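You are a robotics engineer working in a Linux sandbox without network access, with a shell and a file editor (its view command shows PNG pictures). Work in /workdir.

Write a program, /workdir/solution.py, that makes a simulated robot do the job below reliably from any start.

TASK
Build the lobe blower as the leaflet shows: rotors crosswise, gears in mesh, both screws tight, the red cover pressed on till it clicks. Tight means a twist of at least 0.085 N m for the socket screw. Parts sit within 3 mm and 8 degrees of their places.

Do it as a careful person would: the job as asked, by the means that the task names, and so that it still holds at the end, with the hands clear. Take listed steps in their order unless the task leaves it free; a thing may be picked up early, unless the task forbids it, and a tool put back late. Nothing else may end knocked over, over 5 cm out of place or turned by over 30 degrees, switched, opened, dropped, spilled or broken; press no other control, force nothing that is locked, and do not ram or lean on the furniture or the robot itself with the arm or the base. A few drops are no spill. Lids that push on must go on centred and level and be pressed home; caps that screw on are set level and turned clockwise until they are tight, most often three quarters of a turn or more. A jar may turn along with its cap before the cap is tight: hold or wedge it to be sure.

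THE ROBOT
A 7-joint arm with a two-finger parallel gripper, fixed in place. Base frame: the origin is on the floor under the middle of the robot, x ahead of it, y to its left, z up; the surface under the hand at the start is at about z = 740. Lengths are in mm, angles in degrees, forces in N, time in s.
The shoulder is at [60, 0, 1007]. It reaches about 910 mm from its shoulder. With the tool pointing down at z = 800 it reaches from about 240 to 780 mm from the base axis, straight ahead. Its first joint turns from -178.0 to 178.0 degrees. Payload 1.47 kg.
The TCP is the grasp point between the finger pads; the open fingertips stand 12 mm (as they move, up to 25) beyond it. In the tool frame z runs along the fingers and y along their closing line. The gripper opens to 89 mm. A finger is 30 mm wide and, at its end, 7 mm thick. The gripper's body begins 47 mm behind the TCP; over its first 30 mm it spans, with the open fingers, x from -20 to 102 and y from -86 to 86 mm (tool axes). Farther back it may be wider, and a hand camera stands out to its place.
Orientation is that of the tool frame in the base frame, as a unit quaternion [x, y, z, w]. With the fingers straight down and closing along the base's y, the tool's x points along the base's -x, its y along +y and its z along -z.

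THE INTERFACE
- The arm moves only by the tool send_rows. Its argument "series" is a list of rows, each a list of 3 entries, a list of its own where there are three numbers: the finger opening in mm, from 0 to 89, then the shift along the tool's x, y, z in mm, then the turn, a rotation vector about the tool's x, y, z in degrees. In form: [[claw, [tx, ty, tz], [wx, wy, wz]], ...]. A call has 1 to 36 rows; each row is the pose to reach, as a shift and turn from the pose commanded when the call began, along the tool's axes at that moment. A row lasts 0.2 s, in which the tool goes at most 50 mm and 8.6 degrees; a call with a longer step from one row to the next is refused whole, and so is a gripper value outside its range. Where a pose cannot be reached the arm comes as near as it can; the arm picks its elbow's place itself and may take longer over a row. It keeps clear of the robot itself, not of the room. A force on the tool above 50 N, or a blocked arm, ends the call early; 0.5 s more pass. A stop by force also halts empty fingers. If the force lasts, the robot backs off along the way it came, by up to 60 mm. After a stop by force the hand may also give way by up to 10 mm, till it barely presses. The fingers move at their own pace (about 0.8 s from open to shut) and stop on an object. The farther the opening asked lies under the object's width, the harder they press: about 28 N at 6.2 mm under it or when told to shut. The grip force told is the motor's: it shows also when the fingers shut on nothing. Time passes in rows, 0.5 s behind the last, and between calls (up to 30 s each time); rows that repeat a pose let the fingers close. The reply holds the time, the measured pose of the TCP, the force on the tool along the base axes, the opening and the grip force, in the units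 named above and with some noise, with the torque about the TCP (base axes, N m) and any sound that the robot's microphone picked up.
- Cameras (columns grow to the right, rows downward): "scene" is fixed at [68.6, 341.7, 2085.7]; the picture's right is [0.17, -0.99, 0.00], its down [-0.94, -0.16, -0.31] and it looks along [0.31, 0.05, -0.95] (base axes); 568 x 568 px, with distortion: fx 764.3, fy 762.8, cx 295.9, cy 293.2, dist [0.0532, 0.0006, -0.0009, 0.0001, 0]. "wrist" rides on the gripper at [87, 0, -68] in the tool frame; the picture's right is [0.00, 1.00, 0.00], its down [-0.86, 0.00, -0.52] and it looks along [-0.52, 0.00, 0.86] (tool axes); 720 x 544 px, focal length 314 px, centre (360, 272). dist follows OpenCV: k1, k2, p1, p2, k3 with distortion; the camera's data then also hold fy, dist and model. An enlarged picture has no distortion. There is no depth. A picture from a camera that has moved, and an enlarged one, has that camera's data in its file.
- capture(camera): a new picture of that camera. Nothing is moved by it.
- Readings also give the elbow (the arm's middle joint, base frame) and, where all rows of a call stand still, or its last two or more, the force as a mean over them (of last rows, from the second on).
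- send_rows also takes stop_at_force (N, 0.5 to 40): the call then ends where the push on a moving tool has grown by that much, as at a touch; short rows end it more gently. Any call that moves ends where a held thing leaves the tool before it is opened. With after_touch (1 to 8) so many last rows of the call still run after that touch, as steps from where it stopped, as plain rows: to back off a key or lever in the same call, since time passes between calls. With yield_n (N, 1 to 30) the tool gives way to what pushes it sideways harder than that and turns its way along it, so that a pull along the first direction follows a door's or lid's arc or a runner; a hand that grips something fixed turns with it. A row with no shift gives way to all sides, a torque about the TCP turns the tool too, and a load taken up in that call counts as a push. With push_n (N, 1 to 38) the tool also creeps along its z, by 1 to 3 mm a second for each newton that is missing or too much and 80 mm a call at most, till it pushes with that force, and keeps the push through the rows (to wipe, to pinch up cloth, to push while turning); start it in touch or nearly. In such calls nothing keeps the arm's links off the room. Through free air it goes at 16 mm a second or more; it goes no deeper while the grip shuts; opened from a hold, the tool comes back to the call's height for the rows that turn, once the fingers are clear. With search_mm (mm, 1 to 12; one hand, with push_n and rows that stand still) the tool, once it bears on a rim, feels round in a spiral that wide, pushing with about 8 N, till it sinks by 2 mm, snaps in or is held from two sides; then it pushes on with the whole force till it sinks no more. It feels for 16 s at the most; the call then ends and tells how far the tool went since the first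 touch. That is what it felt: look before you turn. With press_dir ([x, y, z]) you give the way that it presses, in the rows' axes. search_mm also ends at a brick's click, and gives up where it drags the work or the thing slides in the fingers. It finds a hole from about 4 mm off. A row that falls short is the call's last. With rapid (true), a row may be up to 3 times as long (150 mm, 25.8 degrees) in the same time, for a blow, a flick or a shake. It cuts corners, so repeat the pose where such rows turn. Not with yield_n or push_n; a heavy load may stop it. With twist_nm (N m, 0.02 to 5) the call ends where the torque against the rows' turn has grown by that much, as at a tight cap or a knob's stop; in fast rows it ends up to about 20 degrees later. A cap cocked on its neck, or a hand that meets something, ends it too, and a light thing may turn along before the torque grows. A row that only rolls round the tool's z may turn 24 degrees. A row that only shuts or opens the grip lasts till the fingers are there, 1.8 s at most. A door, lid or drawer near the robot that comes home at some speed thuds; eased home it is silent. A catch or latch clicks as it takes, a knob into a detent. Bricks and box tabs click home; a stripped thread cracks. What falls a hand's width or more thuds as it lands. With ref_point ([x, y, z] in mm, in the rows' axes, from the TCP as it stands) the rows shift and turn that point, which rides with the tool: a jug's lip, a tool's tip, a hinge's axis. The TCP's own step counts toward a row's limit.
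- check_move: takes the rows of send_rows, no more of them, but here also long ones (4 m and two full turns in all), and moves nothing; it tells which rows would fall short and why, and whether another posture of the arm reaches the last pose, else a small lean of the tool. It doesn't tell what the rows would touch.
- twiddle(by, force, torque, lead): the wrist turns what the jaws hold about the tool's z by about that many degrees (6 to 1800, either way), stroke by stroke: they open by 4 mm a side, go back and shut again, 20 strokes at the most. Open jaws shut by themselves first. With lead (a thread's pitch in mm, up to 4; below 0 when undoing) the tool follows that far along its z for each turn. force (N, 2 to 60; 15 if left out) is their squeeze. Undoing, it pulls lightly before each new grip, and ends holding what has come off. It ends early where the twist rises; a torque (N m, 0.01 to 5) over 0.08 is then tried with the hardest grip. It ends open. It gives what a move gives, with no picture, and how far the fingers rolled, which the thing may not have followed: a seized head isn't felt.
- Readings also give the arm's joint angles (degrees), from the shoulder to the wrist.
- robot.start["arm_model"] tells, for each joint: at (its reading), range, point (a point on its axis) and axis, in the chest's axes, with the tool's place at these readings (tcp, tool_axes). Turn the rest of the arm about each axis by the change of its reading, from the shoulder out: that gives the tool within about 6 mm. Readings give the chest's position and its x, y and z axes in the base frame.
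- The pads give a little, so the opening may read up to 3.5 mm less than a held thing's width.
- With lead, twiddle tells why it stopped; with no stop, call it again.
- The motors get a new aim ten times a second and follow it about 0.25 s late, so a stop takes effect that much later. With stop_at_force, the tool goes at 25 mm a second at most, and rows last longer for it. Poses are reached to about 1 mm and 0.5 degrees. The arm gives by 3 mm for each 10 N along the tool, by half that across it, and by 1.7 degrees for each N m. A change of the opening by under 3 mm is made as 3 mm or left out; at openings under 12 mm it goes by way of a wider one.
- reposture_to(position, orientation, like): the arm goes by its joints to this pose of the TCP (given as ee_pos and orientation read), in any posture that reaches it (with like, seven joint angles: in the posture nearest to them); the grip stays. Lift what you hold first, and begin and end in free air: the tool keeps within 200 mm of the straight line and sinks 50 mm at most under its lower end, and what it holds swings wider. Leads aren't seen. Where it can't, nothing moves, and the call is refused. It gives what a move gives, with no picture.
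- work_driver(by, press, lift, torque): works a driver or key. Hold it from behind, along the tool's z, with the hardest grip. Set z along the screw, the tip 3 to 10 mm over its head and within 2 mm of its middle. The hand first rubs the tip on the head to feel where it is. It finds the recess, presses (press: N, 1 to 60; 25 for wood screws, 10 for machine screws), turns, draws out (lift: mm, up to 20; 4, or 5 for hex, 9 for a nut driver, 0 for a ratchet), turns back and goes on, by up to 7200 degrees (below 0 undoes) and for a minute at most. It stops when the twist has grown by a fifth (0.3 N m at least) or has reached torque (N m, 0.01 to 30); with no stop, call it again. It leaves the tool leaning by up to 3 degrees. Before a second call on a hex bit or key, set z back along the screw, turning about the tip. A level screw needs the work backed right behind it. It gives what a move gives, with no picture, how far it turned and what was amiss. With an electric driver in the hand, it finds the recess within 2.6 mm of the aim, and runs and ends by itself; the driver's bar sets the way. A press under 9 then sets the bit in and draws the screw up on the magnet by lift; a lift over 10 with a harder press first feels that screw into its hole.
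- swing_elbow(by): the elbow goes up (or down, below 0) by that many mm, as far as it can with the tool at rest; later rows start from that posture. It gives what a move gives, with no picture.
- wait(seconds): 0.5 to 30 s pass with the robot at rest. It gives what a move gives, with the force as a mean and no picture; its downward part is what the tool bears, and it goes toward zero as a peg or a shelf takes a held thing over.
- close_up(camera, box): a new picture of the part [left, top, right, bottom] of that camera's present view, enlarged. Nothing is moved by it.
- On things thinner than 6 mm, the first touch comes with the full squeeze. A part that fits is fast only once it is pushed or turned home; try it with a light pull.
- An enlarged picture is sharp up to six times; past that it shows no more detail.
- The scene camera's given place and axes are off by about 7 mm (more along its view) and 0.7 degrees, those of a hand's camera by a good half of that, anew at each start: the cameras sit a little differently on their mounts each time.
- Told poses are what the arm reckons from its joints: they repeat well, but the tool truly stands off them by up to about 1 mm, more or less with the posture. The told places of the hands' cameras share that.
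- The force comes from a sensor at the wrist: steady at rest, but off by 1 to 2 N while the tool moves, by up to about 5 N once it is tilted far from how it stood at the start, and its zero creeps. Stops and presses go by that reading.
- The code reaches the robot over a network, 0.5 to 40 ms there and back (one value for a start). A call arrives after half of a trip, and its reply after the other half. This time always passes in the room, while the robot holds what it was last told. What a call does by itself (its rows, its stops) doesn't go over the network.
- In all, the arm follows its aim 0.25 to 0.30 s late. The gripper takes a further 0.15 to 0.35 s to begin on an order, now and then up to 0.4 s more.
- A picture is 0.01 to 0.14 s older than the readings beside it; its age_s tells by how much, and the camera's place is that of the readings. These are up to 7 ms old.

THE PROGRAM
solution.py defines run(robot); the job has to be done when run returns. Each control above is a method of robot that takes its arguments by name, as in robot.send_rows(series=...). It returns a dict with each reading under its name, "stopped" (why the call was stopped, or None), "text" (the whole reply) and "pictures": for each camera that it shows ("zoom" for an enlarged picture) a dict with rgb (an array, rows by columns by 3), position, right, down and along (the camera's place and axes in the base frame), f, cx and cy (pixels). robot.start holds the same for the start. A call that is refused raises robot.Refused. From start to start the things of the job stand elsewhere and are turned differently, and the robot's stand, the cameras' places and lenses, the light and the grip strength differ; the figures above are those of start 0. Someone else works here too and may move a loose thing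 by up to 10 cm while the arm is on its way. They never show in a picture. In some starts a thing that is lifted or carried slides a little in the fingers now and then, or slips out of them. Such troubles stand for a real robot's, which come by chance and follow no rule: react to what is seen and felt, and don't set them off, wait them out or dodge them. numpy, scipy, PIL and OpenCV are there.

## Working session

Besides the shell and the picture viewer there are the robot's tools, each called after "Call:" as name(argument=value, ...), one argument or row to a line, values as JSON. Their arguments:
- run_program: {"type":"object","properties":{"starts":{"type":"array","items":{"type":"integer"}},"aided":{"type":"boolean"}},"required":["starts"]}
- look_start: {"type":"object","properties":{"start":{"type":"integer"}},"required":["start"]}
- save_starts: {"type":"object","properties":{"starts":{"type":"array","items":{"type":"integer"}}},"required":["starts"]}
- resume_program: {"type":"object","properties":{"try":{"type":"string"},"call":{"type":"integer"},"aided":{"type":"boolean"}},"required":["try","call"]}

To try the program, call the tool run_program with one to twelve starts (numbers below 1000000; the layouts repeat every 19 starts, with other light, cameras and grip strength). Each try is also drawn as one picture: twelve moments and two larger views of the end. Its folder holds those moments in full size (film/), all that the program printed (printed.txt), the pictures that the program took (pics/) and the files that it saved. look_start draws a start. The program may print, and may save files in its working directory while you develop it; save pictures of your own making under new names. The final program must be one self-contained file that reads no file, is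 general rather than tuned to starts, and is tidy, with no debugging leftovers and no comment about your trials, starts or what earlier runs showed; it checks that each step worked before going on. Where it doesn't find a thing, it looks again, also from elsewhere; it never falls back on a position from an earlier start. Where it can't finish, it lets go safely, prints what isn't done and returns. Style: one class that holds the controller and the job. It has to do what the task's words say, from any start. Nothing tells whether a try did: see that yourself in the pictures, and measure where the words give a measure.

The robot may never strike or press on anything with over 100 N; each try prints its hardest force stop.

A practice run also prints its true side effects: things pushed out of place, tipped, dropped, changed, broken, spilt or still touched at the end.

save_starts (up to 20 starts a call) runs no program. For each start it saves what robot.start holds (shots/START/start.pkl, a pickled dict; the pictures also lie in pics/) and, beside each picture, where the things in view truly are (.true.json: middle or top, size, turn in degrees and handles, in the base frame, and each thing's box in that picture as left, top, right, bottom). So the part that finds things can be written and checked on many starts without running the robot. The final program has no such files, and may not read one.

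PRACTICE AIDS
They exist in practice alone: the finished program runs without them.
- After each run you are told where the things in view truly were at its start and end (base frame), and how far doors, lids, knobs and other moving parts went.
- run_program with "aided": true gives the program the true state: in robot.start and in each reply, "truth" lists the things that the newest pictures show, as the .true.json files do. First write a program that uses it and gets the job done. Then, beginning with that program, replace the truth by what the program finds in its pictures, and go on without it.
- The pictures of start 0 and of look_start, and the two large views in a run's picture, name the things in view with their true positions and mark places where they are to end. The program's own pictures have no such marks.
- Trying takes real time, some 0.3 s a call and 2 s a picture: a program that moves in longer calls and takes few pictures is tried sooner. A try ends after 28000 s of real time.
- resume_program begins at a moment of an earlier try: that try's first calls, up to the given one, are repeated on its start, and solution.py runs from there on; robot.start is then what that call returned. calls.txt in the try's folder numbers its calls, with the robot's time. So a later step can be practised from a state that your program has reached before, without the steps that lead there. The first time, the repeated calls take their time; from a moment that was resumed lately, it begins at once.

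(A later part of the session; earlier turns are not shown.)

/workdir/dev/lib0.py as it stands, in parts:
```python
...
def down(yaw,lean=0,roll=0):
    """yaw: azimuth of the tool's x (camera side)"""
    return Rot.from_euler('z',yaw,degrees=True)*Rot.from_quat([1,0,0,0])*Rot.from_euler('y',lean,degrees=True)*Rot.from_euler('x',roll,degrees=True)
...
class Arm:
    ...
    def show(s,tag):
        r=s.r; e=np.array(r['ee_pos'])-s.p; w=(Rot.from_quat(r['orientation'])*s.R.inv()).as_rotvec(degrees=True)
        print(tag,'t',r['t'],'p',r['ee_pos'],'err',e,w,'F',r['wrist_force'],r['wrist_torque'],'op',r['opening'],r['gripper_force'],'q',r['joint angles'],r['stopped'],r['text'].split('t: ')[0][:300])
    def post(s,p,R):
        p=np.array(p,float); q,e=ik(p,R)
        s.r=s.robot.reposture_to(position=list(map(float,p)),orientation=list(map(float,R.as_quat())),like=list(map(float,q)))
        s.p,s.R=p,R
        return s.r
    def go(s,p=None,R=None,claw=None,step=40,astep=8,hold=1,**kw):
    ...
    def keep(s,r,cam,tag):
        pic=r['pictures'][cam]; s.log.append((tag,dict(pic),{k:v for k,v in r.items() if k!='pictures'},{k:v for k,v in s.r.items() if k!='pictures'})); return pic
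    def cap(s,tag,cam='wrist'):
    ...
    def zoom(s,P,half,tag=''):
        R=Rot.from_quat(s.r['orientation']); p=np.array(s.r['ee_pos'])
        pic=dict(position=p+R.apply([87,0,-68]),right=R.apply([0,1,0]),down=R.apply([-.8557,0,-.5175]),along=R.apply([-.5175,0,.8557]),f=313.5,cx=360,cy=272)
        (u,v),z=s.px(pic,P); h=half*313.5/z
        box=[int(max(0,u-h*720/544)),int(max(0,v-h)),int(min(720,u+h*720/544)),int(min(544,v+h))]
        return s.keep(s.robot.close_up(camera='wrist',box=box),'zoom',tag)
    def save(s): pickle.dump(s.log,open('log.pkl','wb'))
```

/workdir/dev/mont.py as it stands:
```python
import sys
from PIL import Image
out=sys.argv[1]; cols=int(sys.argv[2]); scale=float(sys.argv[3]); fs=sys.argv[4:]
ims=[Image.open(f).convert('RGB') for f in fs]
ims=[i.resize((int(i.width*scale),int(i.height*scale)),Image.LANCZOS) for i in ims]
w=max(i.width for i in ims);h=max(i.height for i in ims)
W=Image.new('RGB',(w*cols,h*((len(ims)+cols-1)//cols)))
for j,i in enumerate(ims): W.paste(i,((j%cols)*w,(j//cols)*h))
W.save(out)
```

```bash
cd /workdir && cut -c1-230 runs/004_start5/printed.txt | head -62; cd runs/004_start5/pics; ls *.png | tr '\n' ' '
```

```text
post t 3.1 p [420.3, 189.9, 900.2] err [ 0.3 -0.1  0.2] [-0.055  0.222 -0.122] F [0.3, -0.1, 0.1] [0.03, 0.04, 0.0] op 88.8 0.0 q [28.0, -6.7, -0.2, 136.0, 0.0, 50.9, 0.0] None 
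1.8834421634674072 t: 3.1
ee_pos: [420.3, 189.9, 900.2]
orientation: [0.971, 0.241, -0.002, 0.0]
wrist_force: [0.3, -0.1, 0.1]
wrist_torque: [0.03, 0.04, 0.0]
opening: 88.8
gripper_force: 0.0
joint angles: [28.0, -6.7, -0.2, 136.0, 0.0, 50.9, 0.0]
elbow: [76.1, 8.1, 1304.2]
chest position: [-0.0, 0.1, 1007.1]
chest axes: [[1.0, 0.0, 0.0], [0.0, 1.0, 0.0], [0.0, 0.0, 1.0]]
zero t 4.1 p [420.1, 189.7, 900.1] err [ 0.1 -0.3  0.1] [-0.055  0.222  0.017] F [0.1, 0.0, -0.4] [0.01, 0.01, 0.0] op 88.8 0.1 q [28.0, -6.8, -0.2, 136.1, -0.1, 50.8, -0.1] None 
zero t 5.1 p [420.1, 189.7, 900.1] err [ 0.1 -0.3  0.1] [-0.055  0.222  0.017] F [-0.2, -0.2, -0.1] [0.03, -0.03, 0.0] op 88.8 0.0 q [28.0, -6.8, -0.2, 136.1, -0.1, 50.8, -0.1] None 
[0.3, 0, 0] t 6.1 p [420.1, 189.7, 900.1] err [-0.2 -0.3  0.1] [-0.055  0.222  0.017] F [-0.2, 0.2, -0.2] [-0.02, -0.03, 0.0] op 88.8 0.1 q [28.0, -6.8, -0.2, 136.1, -0.1, 50.8, -0.1] None 
[0.3, 0, 0] t 7.1 p [420.8, 190.4, 900.2] err [0.2 0.4 0.2] [-0.055  0.222  0.017] F [-0.2, -0.2, 0.1] [0.03, -0.03, 0.01] op 88.8 0.0 q [28.0, -6.6, -0.2, 135.9, -0.1, 50.9, -0.1] None 
[-0.3, 0, 0] t 8.0 p [420.7, 190.4, 900.1] err [0.4 0.4 0.1] [-0.055  0.222  0.017] F [0.1, -0.1, -0.1] [0.01, 0.01, 0.01] op 88.8 0.0 q [28.0, -6.6, -0.2, 136.0, -0.1, 50.9, -0.1] None 
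[0, 0.2, 0] t 9.0 p [420.7, 190.4, 900.2] err [0.4 0.2 0.2] [-0.055  0.222  0.017] F [-0.1, -0.1, -0.1] [0.02, -0.02, 0.0] op 88.8 0.2 q [28.0, -6.6, -0.2, 136.0, -0.1, 50.9, -0.1] None 
[0, 0, -0.2] t 10.0 p [420.7, 190.4, 900.2] err [0.4 0.2 0.4] [-0.055  0.222  0.017] F [-0.3, -0.3, 0.1] [0.04, -0.05, 0.0] op 88.8 0.1 q [28.0, -6.6, -0.2, 136.0, -0.1, 50.9, -0.1] None 
[1, 1, 1] t 11.0 p [421.0, 191.3, 901.2] err [-0.3  0.1  0.4] [-0.055  0.222  0.017] F [-0.2, 0.0, -0.3] [-0.01, -0.02, -0.01] op 88.8 0.0 q [28.1, -6.6, -0.1, 135.7, -0.1, 51.0, 0.0] None 
wait t 12.5 p [420.9, 191.2, 901.1] err [-0.4  0.   0.3] [-0.055  0.222  0.017] F [-0.2, -0.2, 0.2] [0.03, -0.02, -0.01] op 88.8 0.1 q [28.1, -6.6, -0.1, 135.7, -0.1, 51.0, 0.0] None 
1.1496849060058594
cal t 13.4 p [439.1, 200.8, 874.8] err [-0.241  0.189 -0.2  ] [-0.194  0.306  0.017] F [-0.2, 0.1, -0.4] [-0.02, -0.03, 0.0] op 88.8 0.1 q [27.9, -0.2, 0.0, 133.4, 0.0, 47.1, -0.1] None 
cal t 16.1 p [466.9, 191.9, 875.1] err [ 0.511 -0.441  0.1  ] [-0.098  0.059  0.151] F [-0.3, -0.3, -0.6] [0.06, -0.03, -0.01] op 88.8 0.0 q [24.5, 3.3, 0.8, 129.2, -0.2, 47.5, -92.7] None 
cal t 20.5 p [448.1, 227.7, 874.6] err [ 0.489  0.041 -0.4  ] [0.    0.    0.151] F [-0.8, -0.4, -0.5] [0.06, -0.11, 0.0] op 88.8 0.1 q [30.6, 3.4, -0.2, 129.2, 0.0, 47.4, 92.2] None 
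cal t 26.2 p [476.8, 213.3, 875.4] err [-0.005  0.517  0.4  ] [0.106 0.122 0.024] F [-0.5, -0.1, -0.4] [0.02, -0.06, 0.0] op 88.8 0.2 q [23.9, 6.5, 3.2, 125.2, -0.3, 48.4, -160.7] None 
cal t 30.3 p [369.4, 200.6, 875.0] err [ 0.059 -0.011  0.   ] [ 0.055 -0.222 -0.122] F [-0.4, 0.1, 0.1] [-0.02, -0.07, 0.0] op 88.8 0.1 q [29.4, -11.6, 3.7, 145.8, 0.9, 45.7, 4.4] None 
cal t 31.4 p [438.9, 261.3, 874.7] err [-0.441  0.689 -0.3  ] [-0.111 -0.028  0.017] F [0.2, -0.8, 0.2] [0.13, 0.03, 0.01] op 88.8 0.0 q [29.7, 5.2, 5.0, 127.0, -0.8, 47.8, 7.2] None 
cal t 32.7 p [439.1, 140.6, 875.1] err [-0.241 -0.011  0.1  ] [ 0.055 -0.222 -0.122] F [-0.6, -0.2, -0.5] [0.04, -0.09, 0.0] op 88.8 0.1 q [21.9, -4.9, -1.5, 138.9, -0.2, 45.9, -7.4] None 
cal t 34.0 p [439.1, 201.4, 955.7] err [-0.241  0.789  0.7  ] [ 0.055 -0.222  0.017] F [-0.1, 0.1, -0.6] [-0.01, -0.02, 0.0] op 88.8 0.1 q [25.1, -7.0, 2.9, 126.6, 0.2, 60.2, -0.2] None 
cal t 35.2 p [439.1, 200.1, 825.0] err [-0.241 -0.511  0.   ] [-0.111 -0.028 -0.094] F [-0.5, -0.4, -0.3] [0.06, -0.06, 0.0] op 88.8 0.0 q [24.5, 5.5, 3.3, 136.4, -0.7, 38.0, 0.4] None 
cal t 36.8 p [423.3, 192.8, 862.8] err [-0.783  0.302  0.228] [-0.045 -0.262  0.144] F [-1.6, -1.5, 0.2] [0.19, -0.18, 0.06] op 88.8 0.1 q [26.9, -11.4, 2.3, 163.6, 4.9, -2.4, -3.9] None 
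cal t 40.1 p [474.2, 177.4, 862.2] err [-0.302  0.317 -0.372] [-0.338 -0.038 -0.016] F [-0.3, -0.8, 0.6] [0.06, -0.07, -0.06] op 88.8 0.1 q [12.9, 11.2, -2.1, 123.2, 33.6, 60.0, -128.0] None 
cal t 45.9 p [440.1, 243.0, 862.5] err [ 0.602  0.083 -0.072] [0.065 0.072 0.043] F [-0.3, -0.3, -0.8] [-0.02, -0.06, 0.05] op 88.8 0.0 q [46.2, 11.2, -1.3, 123.2, -33.2, 59.7, 127.5] None 
cal t 49.2 p [502.1, 234.3, 856.5] err [0.263 0.46  0.223] [-0.234 -0.008 -0.003] F [0.6, -0.1, -1.0] [-0.02, 0.12, -0.02] op 88.8 0.1 q [28.0, 28.4, 0.0, 95.3, -0.2, 76.4, 0.1] None 
claw89 t 52.8 p [429.8, 60.1, 899.9] err [-0.2  0.1 -0.1] [-0.115  0.115  0.   ] F [-0.1, -0.2, -0.4] [0.05, -0.02, 0.0] op 88.8 0.3 q [9.3, -13.0, -0.1, 142.4, -0.1, 50.7, 9.3] None 
claw70 t 55.0 p [429.8, 60.1, 899.9] err [-0.2  0.1 -0.1] [-0.115  0.115  0.   ] F [-0.5, 0.0, -0.6] [0.01, -0.08, 0.01] op 69.9 0.0 q [9.3, -13.0, -0.1, 142.4, -0.1, 50.7, 9.3] None 
claw50 t 57.2 p [429.8, 60.1, 899.9] err [-0.2  0.1 -0.1] [-0.115  0.115  0.   ] F [-0.1, 0.0, -0.4] [0.0, -0.02, 0.0] op 50.0 0.0 q [9.3, -13.0, -0.1, 142.4, -0.1, 50.7, 9.3] None 
claw30 t 59.5 p [429.8, 60.1, 899.9] err [-0.2  0.1 -0.1] [-0.115  0.115  0.   ] F [0.1, 0.0, -0.3] [0.01, 0.01, 0.0] op 30.0 0.1 q [9.3, -13.0, -0.1, 142.4, -0.1, 50.7, 9.3] None 
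claw20 t 61.8 p [429.8, 60.1, 899.9] err [-0.2  0.1 -0.1] [-0.115  0.115  0.   ] F [-0.1, 0.0, -0.2] [0.01, -0.02, 0.0] op 19.9 0.2 q [9.3, -13.0, -0.1, 142.4, -0.1, 50.7, 9.3] None 
claw10 t 64.0 p [429.8, 60.1, 899.9] err [-0.2  0.1 -0.1] [-0.115  0.115  0.   ] F [-0.2, 0.0, -0.2] [0.01, -0.03, 0.0] op 10.1 0.1 q [9.3, -13.0, -0.1, 142.4, -0.1, 50.7, 9.3] None 
claw0 t 66.2 p [429.8, 60.1, 899.9] err [-0.2  0.1 -0.1] [-0.115  0.115  0.   ] F [-0.3, 0.0, -0.1] [0.0, -0.04, 0.0] op 0.0 22.8 q [9.3, -13.0, -0.1, 142.4, -0.1, 50.7, 9.3] None 
low t 67.7 p [429.7, 60.1, 790.0] err [-0.3  0.1  0. ] [-0.115  0.229  0.   ] F [0.0, -0.1, 0.0] [0.01, 0.0, 0.0] op 0.0 22.5 q [9.2, 2.3, 0.1, 148.4, -0.1, 29.5, 9.3] None 
touch0 t 72.1 p [430.1, 60.4, 764.2] err [0. 0. 0.] [0. 0. 0.] F [-0.3, -0.5, 1.0] [0.06, 0.01, 0.0] op 0.0 22.1 q [9.1, 7.0, 0.1, 148.7, -0.1, 24.4, 9.4] stopped in row 11: the force on the tool changed by as much as was asked; t
zero t 73.1 p [430.2, 60.4, 764.2] err [0.1 0.  0. ] [0. 0. 0.] F [-0.2, -0.6, -0.3] [0.08, -0.02, 0.0] op 0.0 22.8 q [9.1, 7.0, 0.1, 148.7, -0.1, 24.4, 9.4] None 
up t 74.1 p [429.6, 59.1, 775.0] err [-0.4 -0.9  0. ] [ 0.115 -0.    -0.   ] F [-0.5, 0.0, -0.4] [0.0, -0.06, 0.0] op 0.0 22.2 q [9.0, 4.9, 0.1, 148.7, -0.1, 26.4, 9.2] None 
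touch10 t 77.9 p [430.0, 59.2, 765.0] err [0. 0. 0.] [0. 0. 0.] F [-0.3, 0.0, 0.4] [0.03, -0.01, -0.01] op 10.1 0.0 q [9.0, 6.8, 0.1, 148.8, -0.1, 24.5, 9.2] stopped in row 6: the force on the tool changed by as much as was asked;
zero t 78.9 p [430.0, 59.2, 765.0] err [0. 0. 0.] [0. 0. 0.] F [0.2, 0.0, 0.1] [0.02, 0.02, -0.01] op 10.1 0.0 q [9.0, 6.8, 0.1, 148.8, -0.1, 24.5, 9.3] None 
up t 79.9 p [430.1, 60.5, 775.5] err [0.1 0.5 0.5] [0. 0. 0.] F [-0.3, -0.1, -0.2] [0.01, -0.05, 0.0] op 10.1 0.1 q [9.1, 4.9, 0.2, 148.6, -0.1, 26.5, 9.4] None 
touch22 t 83.7 p [430.1, 60.4, 765.2] err [0. 0. 0.] [0. 0. 0.] F [-0.2, 0.0, 0.3] [0.01, -0.04, 0.0] op 22.1 0.0 q [9.1, 6.8, 0.2, 148.7, -0.1, 24.5, 9.4] stopped in row 5: the force on the tool changed by as much as was asked; t
zero t 84.7 p [430.1, 60.4, 765.2] err [0. 0. 0.] [0. 0. 0.] F [0.0, -0.2, 0.2] [0.04, -0.02, 0.0] op 22.1 0.0 q [9.1, 6.8, 0.2, 148.7, -0.1, 24.5, 9.4] None 
up t 85.7 p [429.8, 60.1, 774.7] err [-0.2  0.1 -0.3] [0. 0. 0.] F [-0.2, 0.1, -0.4] [-0.02, -0.03, -0.01] op 22.1 0.0 q [9.1, 5.0, 0.2, 148.7, -0.1, 26.4, 9.4] None 
touch46 t 89.6 p [429.4, 59.7, 763.3] err [0. 0. 0.] [0. 0. 0.] F [-0.5, 0.2, 0.7] [-0.03, -0.05, 0.0] op 46.0 0.5 q [9.0, 7.0, 0.2, 148.9, -0.1, 24.1, 9.3] stopped in row 6: the force on the tool changed by as much as was asked; 
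zero t 90.5 p [429.5, 59.8, 763.3] err [0.1 0.1 0. ] [0. 0. 0.] F [-0.6, 0.2, -0.1] [-0.04, -0.06, 0.0] op 46.0 0.0 q [9.0, 7.1, 0.2, 148.9, -0.1, 24.1, 9.3] None 
up t 91.5 p [430.4, 60.4, 775.4] err [0.4 0.4 0.4] [ 0.    -0.115  0.   ] F [-0.2, 0.2, -0.7] [-0.03, -0.03, 0.0] op 46.0 0.2 q [9.0, 4.9, 0.2, 148.6, -0.1, 26.5, 9.4] None 
touch58 t 95.5 p [430.5, 60.7, 761.3] err [0. 0. 0.] [0. 0. 0.] F [-0.6, -0.6, 0.7] [0.08, -0.03, 0.01] op 58.0 0.1 q [9.0, 7.6, 0.3, 148.7, -0.1, 23.8, 9.4] stopped in row 7: the force on the tool changed by as much as was asked;
zero t 96.5 p [430.5, 60.7, 761.3] err [0. 0. 0.] [0. 0. 0.] F [-0.2, -0.2, -0.1] [0.02, -0.04, -0.01] op 58.0 0.1 q [9.0, 7.6, 0.2, 148.7, -0.1, 23.8, 9.4] None 
up t 97.5 p [429.7, 59.5, 775.1] err [-0.3 -0.5  0.1] [0. 0. 0.] F [-0.5, -0.1, -0.6] [0.02, -0.07, 0.0] op 58.0 0.1 q [8.9, 4.8, 0.2, 148.9, -0.1, 26.3, 9.3] None 
touch89 t 102.3 p [429.8, 59.5, 751.9] err [0. 0. 0.] [0. 0. 0.] F [-0.5, 0.0, 0.7] [-0.01, -0.07, -0.01] op 88.8 0.1 q [8.9, 9.2, 0.3, 148.9, -0.1, 21.9, 9.3] stopped in row 10: the force on the tool changed by as much as was ask
zero t 103.3 p [429.7, 59.5, 751.9] err [-0.1  0.   0. ] [0. 0. 0.] F [-0.5, 0.0, 0.4] [0.02, -0.09, -0.01] op 88.8 0.4 q [8.9, 9.2, 0.2, 148.9, -0.1, 21.9, 9.3] None 
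up t 104.5 p [430.5, 60.2, 775.1] err [0.5 0.2 0.1] [0. 0. 0.] F [-0.3, -0.4, -0.4] [0.07, -0.04, 0.0] op 88.8 0.1 q [8.9, 5.0, 0.3, 148.7, -0.1, 26.4, 9.4] None 
000_scene.png 000_wrist.png 014_zoom.png 017_zoom.png 019_zoom.png 022_zoom.png 024_zoom.png 027_zoom.png 029_zoom.png 031_zoom.png 033_zoom.png 036_zoom.png 038_zoom.png 041_zoom.png 043_zoom.png 047_wrist.png 048_zoom.png 050_wrist.png 051_zoom.png 054_wrist.png 055_zoom.png 057_wrist.png 058_zoom.png 060_wrist.png 061_zoom.png 064_wrist.png 065_zoom.png 067_wrist.png 068_zoom.png 
```

```bash
cd /workdir/runs/004_start5/pics && python3 ../../../dev/mont.py ../../../pics/m1.png 3 0.8 047_wrist.png 054_wrist.png 060_wrist.png 067_wrist.png 061_zoom.png 068_zoom.png 014_zoom.png 036_zoom.png 043_zoom.png; cd /workdir; python3 - <<'E'
import pickle,numpy as np
from scipy.spatial.transform import Rotation as Rot
np.set_printoptions(precision=3,suppress=True,linewidth=200)
L=pickle.load(open('runs/004_start5/log.pkl','rb'))
Rn=np.array([[0,1,0],[-.8562,0,-.5166],[-.5166,0,.8562]]).T
print(L[0][2])
for tag,w,r,r0 in L[:16]:
    C=np.array([w['right'],w['down'],w['along']]).T
    Rt=C@Rn.T
    print(tag,Rt.T@(w['position']-np.array(r0['ee_pos'])),(Rot.from_quat(r0['orientation']).inv()*Rot.from_matrix(Rt)).as_rotvec(degrees=True),w['f'],w['cx'],w['cy'])
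E
```

```text
{'stopped': None, 'text': '1.90 times; it has an f, cx and cy of its own', '1.90 times; it has an f, cx and cy of its own': ''}
cal [ 87.26   -1.429 -67.126] [ 0.016  0.083 -0.063] 596.2 360.0 386.1
cal [ 88.148   0.302 -66.806] [-0.021 -0.076 -0.059] 596.2 361.0 386.1
cal [ 85.12   -0.352 -67.091] [ 0.007 -0.06  -0.079] 597.1 360.0 383.4
cal [ 86.474   1.501 -67.073] [ 0.012 -0.089  0.004] 600.2 363.8 385.0
cal [ 87.01   -1.578 -66.958] [-0.036 -0.06  -0.084] 497.1 256.9 431.4
cal [ 86.774  -1.144 -66.994] [-0.007  0.03  -0.003] 644.8 189.3 307.0
cal [ 87.062  -1.385 -66.994] [ 0.009 -0.022 -0.1  ] 553.2 531.2 460.8
cal [ 87.108  -1.35  -66.757] [-0.066 -0.06  -0.043] 819.8 358.7 515.2
cal [ 86.908  -1.458 -66.752] [ 0.046  0.063 -0.071] 460.6 362.9 302.9
cal [ 86.244  -1.429 -66.79 ] [ 0.061 -0.013 -0.028] 641.1 360.0 274.0
cal [ 87.33    0.475 -66.34 ] [-0.06   0.023 -0.063] 637.5 360.0 273.0
cal [ 84.718  -0.368 -67.606] [ 0.055 -0.059 -0.117] 638.7 359.0 273.0
cal [ 87.041  -1.253 -67.107] [ 0.019 -0.     0.   ] 641.1 362.0 274.0
claw89 [ 86.055  -1.439 -66.879] [ 0.09  -0.006 -0.023] 313.5 360.0 272.0
clawz89 [ 86.056  -1.439 -66.868] [ 0.09  -0.001 -0.023] 940.4 360.0 -22.0
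claw70 [ 86.056  -1.439 -66.868] [ 0.09  -0.001 -0.023] 313.5 360.0 272.0
```

View /workdir/pics/m1.png

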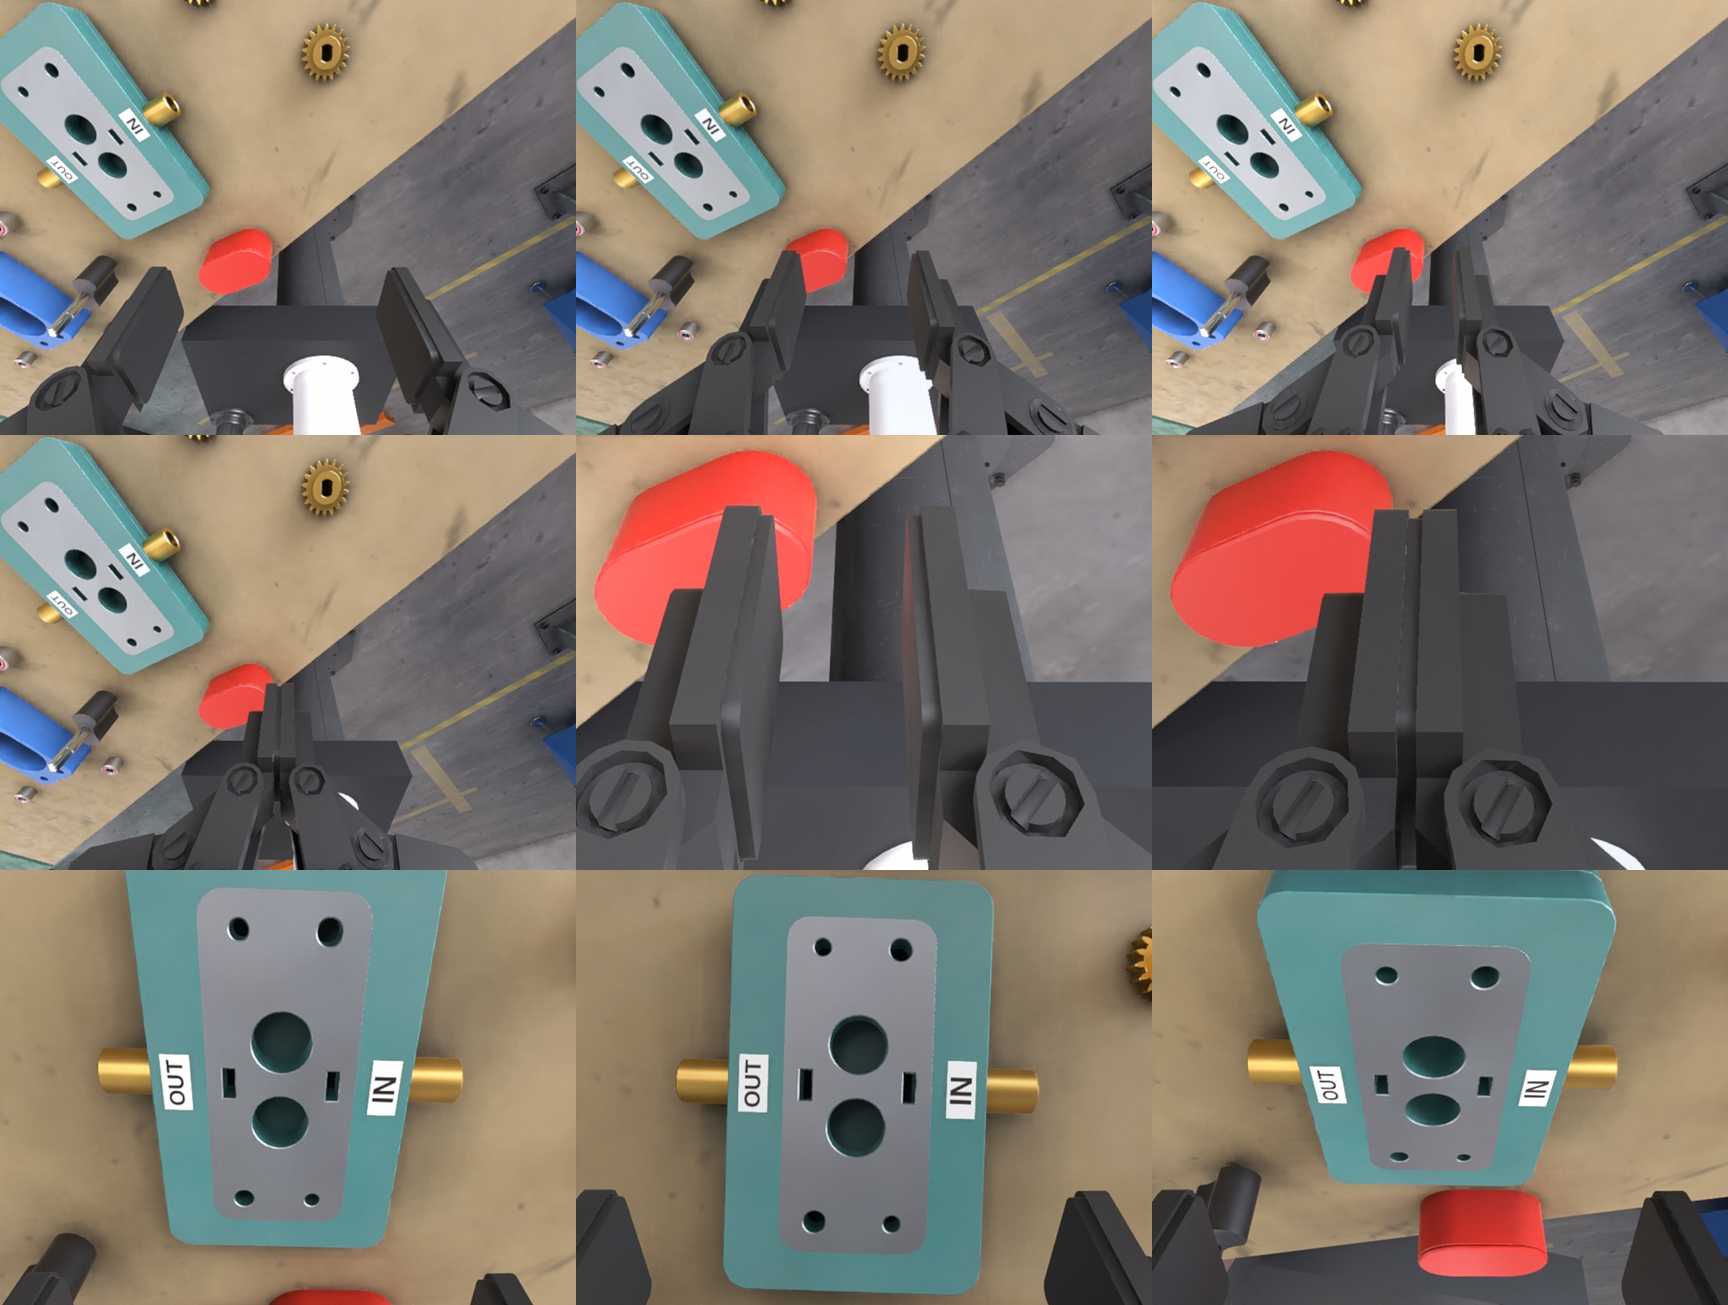

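```bash
cd /workdir && cat > dev/v0.py <<'E'
import numpy as np, cv2, pickle
from types import SimpleNamespace as NS
from scipy.spatial.transform import Rotation as Rot
from scipy.optimize import least_squares
from scipy.ndimage import gaussian_filter1d
np.set_printoptions(precision=3,suppress=True,linewidth=200)
_s=.5166;_c=np.sqrt(1-_s*_s)
EYE_R=np.array([[0,1,0],[-_c,0,-_s],[-_s,0,_c]]).T
EYE_P=np.array([86.7,0,-67.0])
def rv(w): return cv2.Rodrigues(np.radians(np.asarray(w,float)))[0]
def rz(a): return rv([0,0,a])
def mkview(pic,off,eye=np.zeros(6)):
    C=np.array([pic['right'],pic['down'],pic['along']]).T
    u,_,vt=np.linalg.svd(C); C=u@vt
    v=NS(rgb=pic['rgb'].astype(np.float32),f=pic['f'],c=np.array([pic['cx']-.5,pic['cy']-.5]))
    v.TR=C@EYE_R.T; v.Tp=pic['position']-v.TR@EYE_P-off
    seteye(v,eye); return v
def seteye(v,eye):
    v.R=v.TR@rv(eye[3:6])@EYE_R; v.p=v.Tp+v.TR@(EYE_P+eye[:3])
def proj(v,P):
    d=(P-v.p)@v.R
    return d[...,:2]/d[...,2:]*v.f+v.c
def samp(img,uv):
    return cv2.remap(img,uv[...,0].astype(np.float32),uv[...,1].astype(np.float32),cv2.INTER_LINEAR,borderMode=cv2.BORDER_CONSTANT,borderValue=(np.nan,)*4)
def ortho(v,c,half,res,yaw=0):
    x=np.arange(-half[0],half[0]+1e-6,res);y=np.arange(half[1],-half[1]-1e-6,-res)
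    X,Y=np.meshgrid(x,y); P=np.dstack([X,Y,0*X])@rz(yaw).T+c
    return np.nan_to_num(samp(v.rgb,proj(v,P)))
def trace(v,img,P,N,reach,sign,blur=1.2):
    a=proj(v,P); T=np.cross(N,[0,0,1.]); t=proj(v,P+.05*T)-a; n=np.c_[t[:,1],-t[:,0]]; n/=np.linalg.norm(n,axis=1)[:,None]
    k=((proj(v,P+.05*N)-a)*n).sum(1)/.05; n*=np.sign(k)[:,None]; k=abs(k)
    m=int(np.ceil(reach*np.median(k)))+3; s=np.arange(-m,m+.1,.5)
    prof=samp(img,a[:,None]+s[None,:,None]*n[:,None])
    g=gaussian_filter1d(prof,blur*2,axis=1,order=1,mode='nearest')*2
    g=g*sign if sign else abs(g)
    ok=np.isfinite(g).all(1); g=np.nan_to_num(g)
    j=g[:,3:-3].argmax(1)+3; i=np.arange(len(P)); l,c,r=g[i,j-1],g[i,j],g[i,j+1]
    d=s[j]+.5*np.clip(.5*(l-r)/np.minimum(l-2*c+r,-1e-6),-1,1)
    return a+d[:,None]*n,n,k,np.where(ok,c,0)
def circle(x,y,z,r,n=36):
    a=np.arange(n)*2*np.pi/n; N=np.c_[np.cos(a),np.sin(a),0*a]; return N*r+[x,y,z],N
def rrect(hx,hy,r,z,step=2,corners=True):
    P=[];N=[]
    for k,(ax,ay) in enumerate([(hx,hy),(hy,hx)]*2):
        t=np.linspace(-1,1,max(2,int(2*(ay-r)/step)) if np.isscalar(step) else step[k%2])*(ay-r)
        Q=rz(90*k); P.append(np.c_[ax+0*t,t,z+0*t]@Q.T); N.append(np.tile(Q[:,0],(len(t),1)))
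        if corners:
            a=np.radians([15,30,45,60,75]); n=np.c_[np.cos(a),np.sin(a),0*a]
            P.append((n*r+[ax-r,ay-r,z])@Q.T);N.append(n@Q.T)
    return np.vstack(P),np.vstack(N)
def offset_of(L):
    for tag,w,r,r0 in L:
        if tag.startswith('scene'): continue
        v=mkview(w,0); yield v.Tp-r0['ee_pos']
E
cat > dev/ba.py <<'E'
import sys; sys.path.insert(0,'dev')
from v0 import *
L=pickle.load(open('runs/004_start5/log.pkl','rb'))
offs=np.array(list(offset_of(L))); print(offs[:14]); off=offs[:13].mean(0)
V=[mkview(w,off) for tag,w,r,r0 in L if tag=='cal']
ims=[ortho(v,[457,210,765],(85,55),.25,26) for v in V]
cv2.imwrite('pics/m1.png',np.vstack([np.hstack(ims[i:i+2]) for i in (0,2,8)])[...,::-1])
E
python3 dev/ba.py
```

```text
[[-0.176  1.525  0.123]
 [-0.421  1.416 -0.195]
 [-0.437  1.554  0.093]
 [ 0.015  1.521  0.075]
 [-0.462  1.541 -0.043]
 [-0.472  1.049 -0.001]
 [-0.335  1.388 -0.001]
 [-0.275  1.38  -0.244]
 [-0.497  1.38  -0.253]
 [-0.938  1.12  -0.415]
 [ 0.007  0.993 -0.259]
 [-0.628  1.958 -0.463]
 [-0.277  1.282 -0.017]
 [-0.642  1.437 -0.116]][ WARN:0@0.975] global loadsave.cpp:1063 imwrite_ Unsupported depth image for selected encoder is fallbacked to CV_8U.
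```

View /workdir/pics/m1.png

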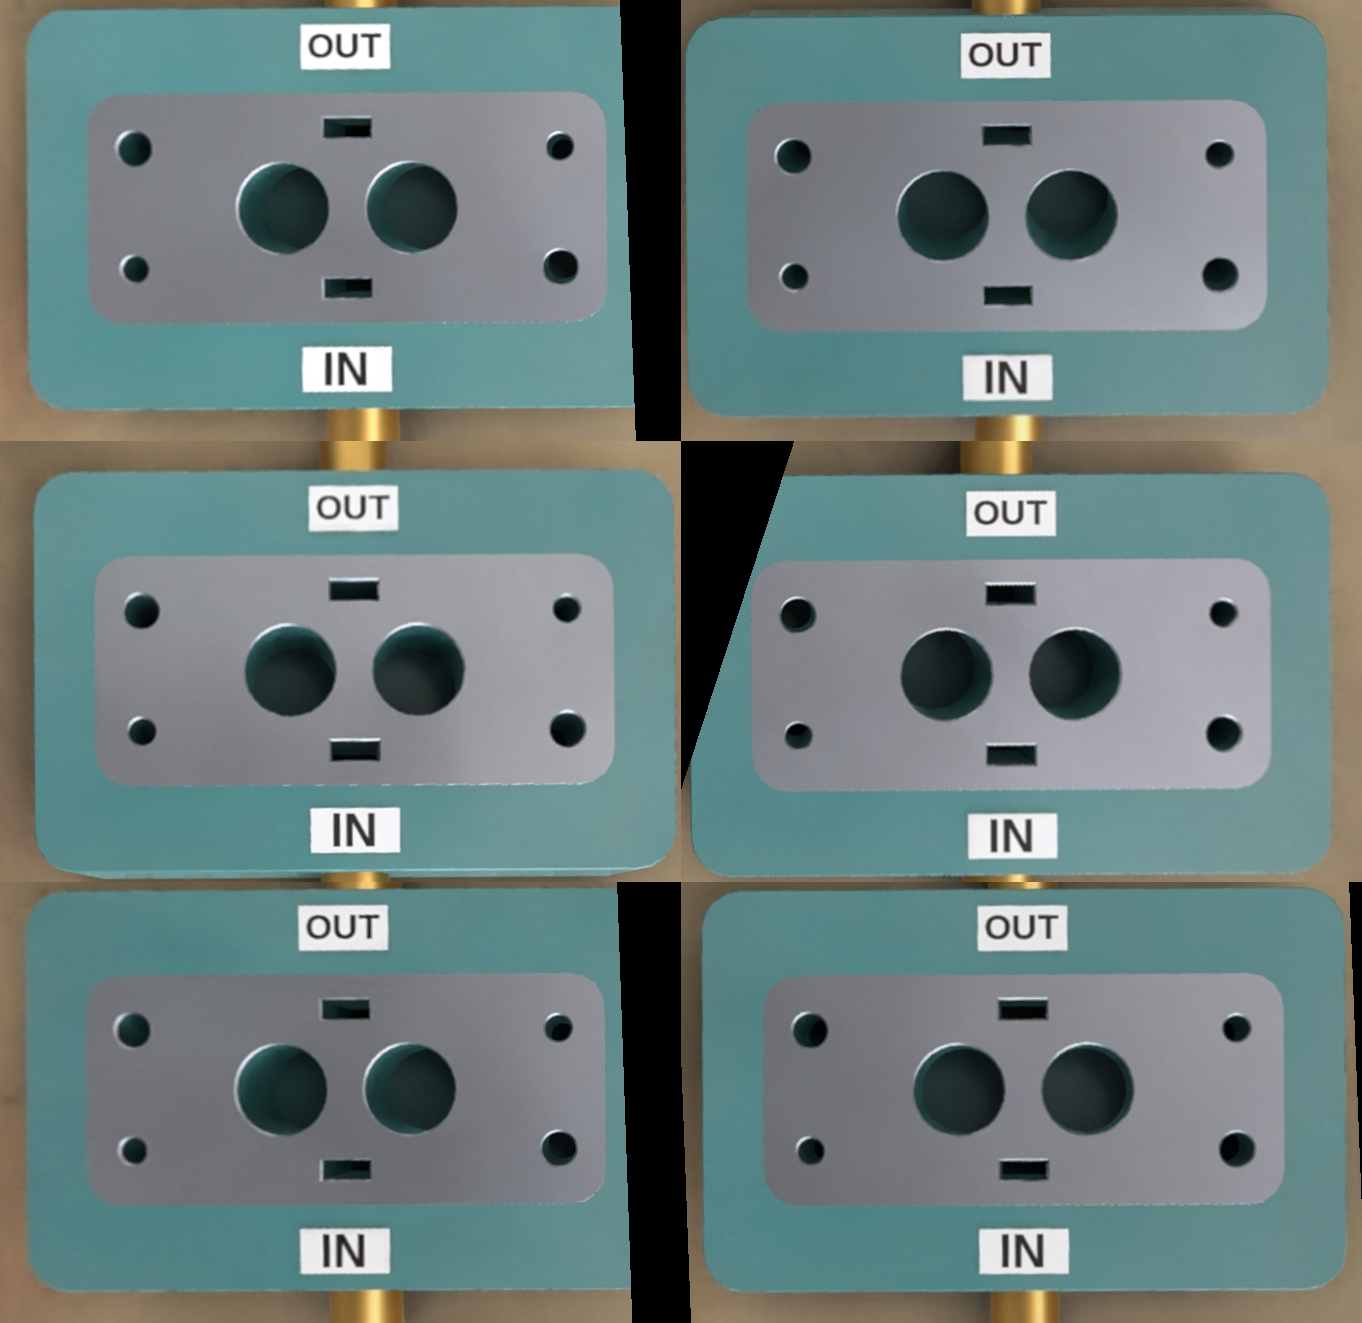

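```bash
cd /workdir && cat > dev/ba.py <<'E'
import sys; sys.path.insert(0,'dev')
from v0 import *
import v0
L=pickle.load(open('runs/004_start5/log.pkl','rb'))
A=[];b=[]
for tag,w,r,r0 in L[:14]:
    v=mkview(w,0); A.append(np.c_[v.TR,np.eye(3)]); b.append(w['position']-np.array(r0['ee_pos']))
x,*_=np.linalg.lstsq(np.vstack(A),np.concatenate(b),rcond=None); print('told eye, off',x,np.std(np.vstack(A)@x-np.concatenate(b)))
v0.EYE_P[:]=x[:3]; off=x[3:]
V=[mkview(w,off) for tag,w,r,r0 in L if tag=='cal']
def model(d):
    P,N=rrect(d[0],d[1],d[2],0,step=(14,38)); out=[(P,N,'pad')]
    for s in(-1,1):
        out.append((*circle(s*d[3],0,d[9],d[4],24),'h'))
        out.append((*circle(s*d[5],-s*d[6],d[9],d[7],12),'h'))
        out.append((*circle(s*d[5],s*d[6],d[9],d[8],12),'h'))
    return out
d=np.array([65,29,8,16,11.3,53.3,15,4.3,3.3,-.3])
def place(P,x): return P@(rv([x[4],x[5],0])@rz(x[3])).T+x[:3]
def edges(v,x,d,reach):
    E=[]
    teal=(v.rgb[...,1]-v.rgb[...,0]); lum=v.rgb[...,0].copy()
    for P,N,k in model(d):
        E.append(trace(v,teal if k=='pad' else lum,place(P,x),N@rz(x[3]).T,reach,1))
    return [np.concatenate([e[i] for e in E]) for i in range(4)]
def res(v,x,d,E):
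    P=np.vstack([m[0] for m in model(d)])
    return ((proj(v,place(P,x))-E[0])*E[1]).sum(1)/E[2]*(E[3]>3)
Es=[]
for v in V:
    x=np.array([457,210,765,26,0,0.])
    for reach in(4,2,1):
        E=edges(v,x,d,reach); x=least_squares(lambda x:res(v,x,d,E),x,loss='cauchy',f_scale=reach*.1).x
    Es.append(E); v.x=x
def f(z): return np.concatenate([res(v,z[10+6*i:16+6*i],np.r_[65,z[1:10]],E) for i,(v,E) in enumerate(zip(V,Es))])
z=least_squares(f,np.r_[d,np.concatenate([v.x for v in V])],loss='cauchy',f_scale=.1).x
print('free poses: dims',z[:10],'res',np.median(abs(f(z)))); print(z[10:].reshape(-1,6)); X=z[10:].reshape(-1,6)
def g(z,idx):
    for v in V: seteye(v,z[16:22])
    return np.concatenate([res(V[i],np.r_[z[10:14],z[14:16]],z[:10],Es[i]) for i in idx])
d=z[:10].copy()
for idx in [range(13),range(9),[0,1,2,3],[0,1,2,3,9,10,11,12],[0,1,2,9,12]]:
    zz=least_squares(lambda y:np.r_[g(np.r_[y[0]*d,y[1:]],idx),y[9]*.003],np.r_[1,457,210,765,26,0,0,np.zeros(6)],loss='cauchy',f_scale=.3).x
    r=g(np.r_[zz[0]*d,zz[1:]],idx); print(list(idx),zz,np.median(abs(r)))
    if len(idx)==13:
        for v,E in zip(V,Es):
            print('   ',least_squares(lambda x:res(v,x,zz[0]*d,E),v.x,loss='cauchy',f_scale=.1).x-zz[1:7])
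E
python3 dev/ba.py
```

```text
told eye, off [ 86.524   0.043 -67.896  -0.31    1.466  -0.975] 0.12882785296013885
free poses: dims [14.348 28.841  9.106 16.078 11.282 53.272 15.104  4.228  3.216 -0.562] res 0.04557594156986865
[[457.051 213.427 765.653  26.346   0.122  -0.024]
 [453.227 209.302 765.855  26.326   0.259   0.126]
 [461.024 209.613 765.722  26.338  -0.099  -0.037]
 [456.107 205.801 765.954  26.327   0.259   0.267]
 [457.392 213.475 766.1    26.348   0.506   0.   ]
 [456.732 212.83  765.54   26.303   0.169  -0.055]
 [457.088 213.789 765.968  26.317   0.026  -0.206]
 [457.275 213.456 765.058  26.326   0.201   0.041]
 [456.659 213.367 765.83   26.331   0.137  -0.106]
 [456.026 212.939 766.219  26.289   0.499   0.015]
 [453.519 208.539 766.287  26.315   0.411   0.326]
 [460.878 210.415 765.9    26.356   0.324   0.058]
 [456.692 213.209 765.09   26.362  -0.035  -0.191]]
[0, 1, 2, 3, 4, 5, 6, 7, 8, 9, 10, 11, 12] [  0.993 457.187 209.467 765.1    26.337   0.18    0.051  -1.612   3.788   2.083   0.082  -0.159  -0.019] 0.10288482335568665
    [ 0.149  0.033 -0.01   0.005  0.214  0.261]
    [-0.013  0.227  0.502  0.072  0.256  0.051]
    [-0.06  -0.09  -0.    -0.033 -0.063 -0.144]
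    [-0.018  0.096  0.506  0.051  0.5    0.197]
    [-0.047  0.11   0.207  0.061  0.515  0.167]
    [-0.1   -0.035  0.039  0.026  0.242  0.075]
    [ 0.159 -0.059  0.38  -0.061 -0.236 -0.242]
    [ 0.122  0.071 -0.042 -0.015  0.177  0.397]
    [-0.109 -0.033 -0.246 -0.022  0.077  0.113]
    [-0.18  -0.151 -0.008 -0.025  1.135  0.432]
    [-0.004 -0.044  0.15  -0.014  0.873  0.676]
    [ 0.167 -0.011 -0.336  0.036  1.392  0.544]
    [-0.115 -0.127 -0.076  0.014 -0.219 -0.128]
[0, 1, 2, 3, 4, 5, 6, 7, 8] [  0.993 457.215 209.488 753.519  26.328   0.195   0.086  -1.505   3.816  13.649   0.094  -0.188  -0.011] 0.0960293690181365
[0, 1, 2, 3] [  1.057 457.11  209.421 732.83   18.194   0.13   -0.032   1.356  13.624  23.231   0.083  -0.172   8.135] 0.08429927719428076
[0, 1, 2, 3, 9, 10, 11, 12] [  0.99  457.207 209.465 765.229  26.439   0.122  -0.037  -1.971   3.511   2.359   0.048  -0.107  -0.125] 0.1078378313259889
[0, 1, 2, 9, 12] [  0.987 457.204 209.471 764.935  26.372   0.042   0.039  -1.756   3.705   3.416   0.083  -0.254  -0.048] 0.09726517617859093
```

```bash
cd /workdir && sed -i 's/^d=z\[:10\].copy()/d=z[:10].copy(); d[0]=65; d*=53\/d[5]; print(d)/' dev/ba.py && python3 dev/ba.py | tail -20
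```

```text
 [456.692 213.209 765.09   26.362  -0.035  -0.191]]
[64.668 28.693  9.06  15.996 11.224 53.    15.027  4.207  3.2   -0.559]
[0, 1, 2, 3, 4, 5, 6, 7, 8, 9, 10, 11, 12] [  0.998 457.171 209.464 765.083  26.38    0.111   0.041  -1.596   3.733   2.143   0.078  -0.166  -0.053] 0.08361054736571108
    [ 0.127  0.043 -0.047  0.018  0.002  0.118]
    [-0.021  0.098  0.145 -0.001 -0.034  0.075]
    [-0.066 -0.112  0.012  0.01  -0.027 -0.068]
    [ 0.042  0.119  0.258 -0.001  0.095  0.051]
    [-0.055  0.156  0.171  0.02   0.386  0.142]
    [-0.135 -0.1   -0.151 -0.025  0.048  0.087]
    [ 0.112 -0.046  0.249 -0.01  -0.094 -0.064]
    [ 0.102  0.064 -0.036 -0.001  0.08   0.183]
    [-0.104 -0.013 -0.251  0.003  0.017  0.035]
    [-0.193 -0.12  -0.014 -0.007  0.346  0.14 ]
    [-0.046  0.013  0.047  0.02   0.134  0.244]
    [ 0.104  0.009 -0.336  0.06   0.379  0.059]
    [-0.051 -0.128 -0.055  0.004 -0.143 -0.043]
[0, 1, 2, 3, 4, 5, 6, 7, 8] [  0.998 457.19  209.484 753.759  26.363   0.168   0.065  -1.491   3.789  13.453   0.096  -0.193  -0.038] 0.07334655070474827
[0, 1, 2, 3] [  1.071 457.081 209.409 731.21   18.355   0.097   0.003   1.895  13.412  23.196   0.042  -0.144   7.977] 0.05707796119983021
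[0, 1, 2, 3, 9, 10, 11, 12] [  0.996 457.178 209.451 765.135  26.492   0.069  -0.043  -1.972   3.447   2.257   0.045  -0.085  -0.166] 0.08855179198513075
[0, 1, 2, 9, 12] [  0.993 457.177 209.463 764.885  26.386  -0.      0.039  -1.785   3.689   3.323   0.078  -0.233  -0.049] 0.06525567159564896
```

```bash
cd /workdir && cat > dev/e3.py <<'E'
def run(robot):
    a=Arm(robot)
    def view(P,yaw,h,back,half,tag,lean=0):
        P=np.array(P,float); R=down(yaw,lean)
        cam=P+[back*np.cos(np.radians(yaw)),back*np.sin(np.radians(yaw)),h]
        p=cam-R.apply([87,0,-68])
        a.post([a.p[0],a.p[1],max(a.p[2],900)],a.R) if a.p[2]<899 else 0
        a.post([p[0],p[1],max(p[2],900)],R)
        if p[2]<900: a.go(p)
        a.zoom(P,half,tag)
    a.post([420,190,950],down(28))
    for n,P,half,h,yaws in [('casing',[264,379,777],75,160,[118,28]),('head',[671,-82,758],75,160,[-47,43]),('bearing',[374,352,755],16,150,[48,-30]),
        ('rotor',[313,263,795],60,160,[74,164]),('gear',[522,30,750],22,140,[0,90]),('cover',[333,112,770],52,150,[27,-40]),
        ('dowel',[318,488,790],55,160,[45,135]),('screw',[647,173,785],42,150,[45,-45]),('key',[704,116,820],75,190,[45,-45])]:
        view(P,yaws[0],h,30,half,n)
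        for y in yaws: view(P,y,h,160,half,n)
    # gripper seen by the scene camera
    s=robot.start['pictures']['scene']; c=s['position']; al=s['along']
    P=c+al*620
    z=np.array([.9,.3,0]); z-=al*(z@al); z/=np.linalg.norm(z)
    for k,x in enumerate([-al,np.cross(al,z)]):
        R=Rot.from_matrix(np.array([x,np.cross(z,x),z]).T)
        try:
            a.r=robot.reposture_to(position=list(map(float,P+z*60)),orientation=list(map(float,R.as_quat()))); a.p,a.R=P+z*60,R
        except robot.Refused as e: print(e); continue
        for cl in ([89,58,22,8] if k==0 else [22]):
            a.go(claw=cl,hold=4); a.show('g'); a.keep(robot.close_up(camera='scene',box=[170,170,420,420]),'zoom',f'scene{k}_{cl}')
    a.save()
E
cat dev/lib0.py dev/e3.py > solution.py
```

```text
(no output)
```

Call:
run_program(
  starts=[5],
  aided=true,
)

```text
start 5: the program crashed; ended at 106 s after 100 calls; force stops 0; side effects: none; picture: runs/005_start5/film.png
truly, at the start (base frame, mm): blower base plate middle [457.0, 210.0, 752.0], turned 26.0 degrees; rotor casing middle [264.0, 379.0, 758.0], turned 28.0 degrees; head plate middle [671.0, -82.0, 749.0], turned 43.0 degrees; sealed bearing middle [324.0, 614.0, 747.0], turned -56.0 degrees; sealed bearing middle [374.0, 352.0, 747.0], turned 28.0 degrees; dowel pin middle [304.0, 502.0, 781.0], turned -45.0 degrees; lobe rotor middle [378.0, 511.0, 785.0], turned -101.0 degrees; timing gear middle [522.0, 30.0, 748.0], turned -178.0 degrees; sealed bearing middle [194.0, 303.0, 747.0], turned -169.0 degrees; sealed bearing middle [122.0, 464.0, 747.0], turned 66.0 degrees; dowel pin middle [332.0, 474.0, 781.0], turned -45.0 degrees; lobe rotor middle [313.0, 263.0, 785.0], turned 164.0 degrees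; timing gear middle [566.0, 118.0, 748.0], turned -154.0 degrees; socket screw middle [633.0, 187.0, 775.0], turned -45.0 degrees; socket screw middle [661.0, 159.0, 775.0], turned -45.0 degrees; gear cover middle [333.0, 112.0, 759.0], turned 117.0 degrees
truly, at the end (base frame, mm): blower base plate middle [457.0, 210.0, 752.0], turned 26.0 degrees; rotor casing middle [264.0, 379.0, 758.0], turned 28.0 degrees; head plate middle [671.0, -82.0, 749.0], turned 43.0 degrees; sealed bearing middle [324.0, 614.0, 747.0], turned -56.0 degrees; sealed bearing middle [374.0, 352.0, 747.0], turned 28.0 degrees; dowel pin middle [304.0, 502.0, 781.0], turned -45.0 degrees; lobe rotor middle [378.0, 511.0, 785.0], turned -101.0 degrees; timing gear middle [522.0, 30.0, 748.0], turned -178.0 degrees; sealed bearing middle [194.0, 303.0, 747.0], turned -169.0 degrees; sealed bearing middle [122.0, 464.0, 747.0], turned 66.0 degrees; dowel pin middle [332.0, 474.0, 781.0], turned -45.0 degrees; lobe rotor middle [313.0, 263.0, 785.0], turned 164.0 degrees; timing gear middle [566.0, 118.0, 748.0], turned -154.0 degrees; socket screw middle [633.0, 187.0, 775.0], turned -45.0 degrees; socket screw middle [661.0, 159.0, 775.0], turned -45.0 degrees; gear cover middle [333.0, 112.0, 759.0], turned 117.0 degrees
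Traceback (most recent call last):
  File "solution.py", line 86, in run
    for y in yaws: view(P,y,h,160,half,n)
                   ~~~~^^^^^^^^^^^^^^^^^^
  File "solution.py", line 78, in view
    a.post([p[0],p[1],max(p[2],900)],R)
    ~~~~~~^^^^^^^^^^^^^^^^^^^^^^^^^^^^^
  File "solution.py", line 41, in post
    s.r=s.robot.reposture_to(position=list(map(float,p)),orientation=list(map(float,R.as_quat())),like=list(map(float,q)))
        ~~~~~~~~~~~~~~~~~~~~^^^^^^^^^^^^^^^^^^^^^^^^^^^^^^^^^^^^^^^^^^^^^^^^^^^^^^^^^^^^^^^^^^^^^^^^^^^^^^^^^^^^^^^^^^^^^^
Refused: it found no way there; nothing moved
```

```bash
cd /workdir && python3 - <<'E'
import re
s=open('dev/e3.py').read()
i=s.index("    for n,P,half"); j=s.index("    # gripper")
s=s[:i]+"""    for y in [-100,120]: view([704,116,820],y,190,160,75,'key')
    a.post([500,190,1000],down(28))
"""+s[j:]
open('dev/e4.py','w').write(s)
E
cat dev/lib0.py dev/e4.py > solution.py; ls runs/005_start5/pics/*zoom.png | wc -l; python3 dev/mont.py pics/m1.png 3 0.8 $(ls runs/005_start5/pics/*zoom.png | head -12);  python3 dev/mont.py pics/m2.png 3 0.8 $(ls runs/005_start5/pics/*zoom.png | head -24 | tail -12)
```

```text
25
```

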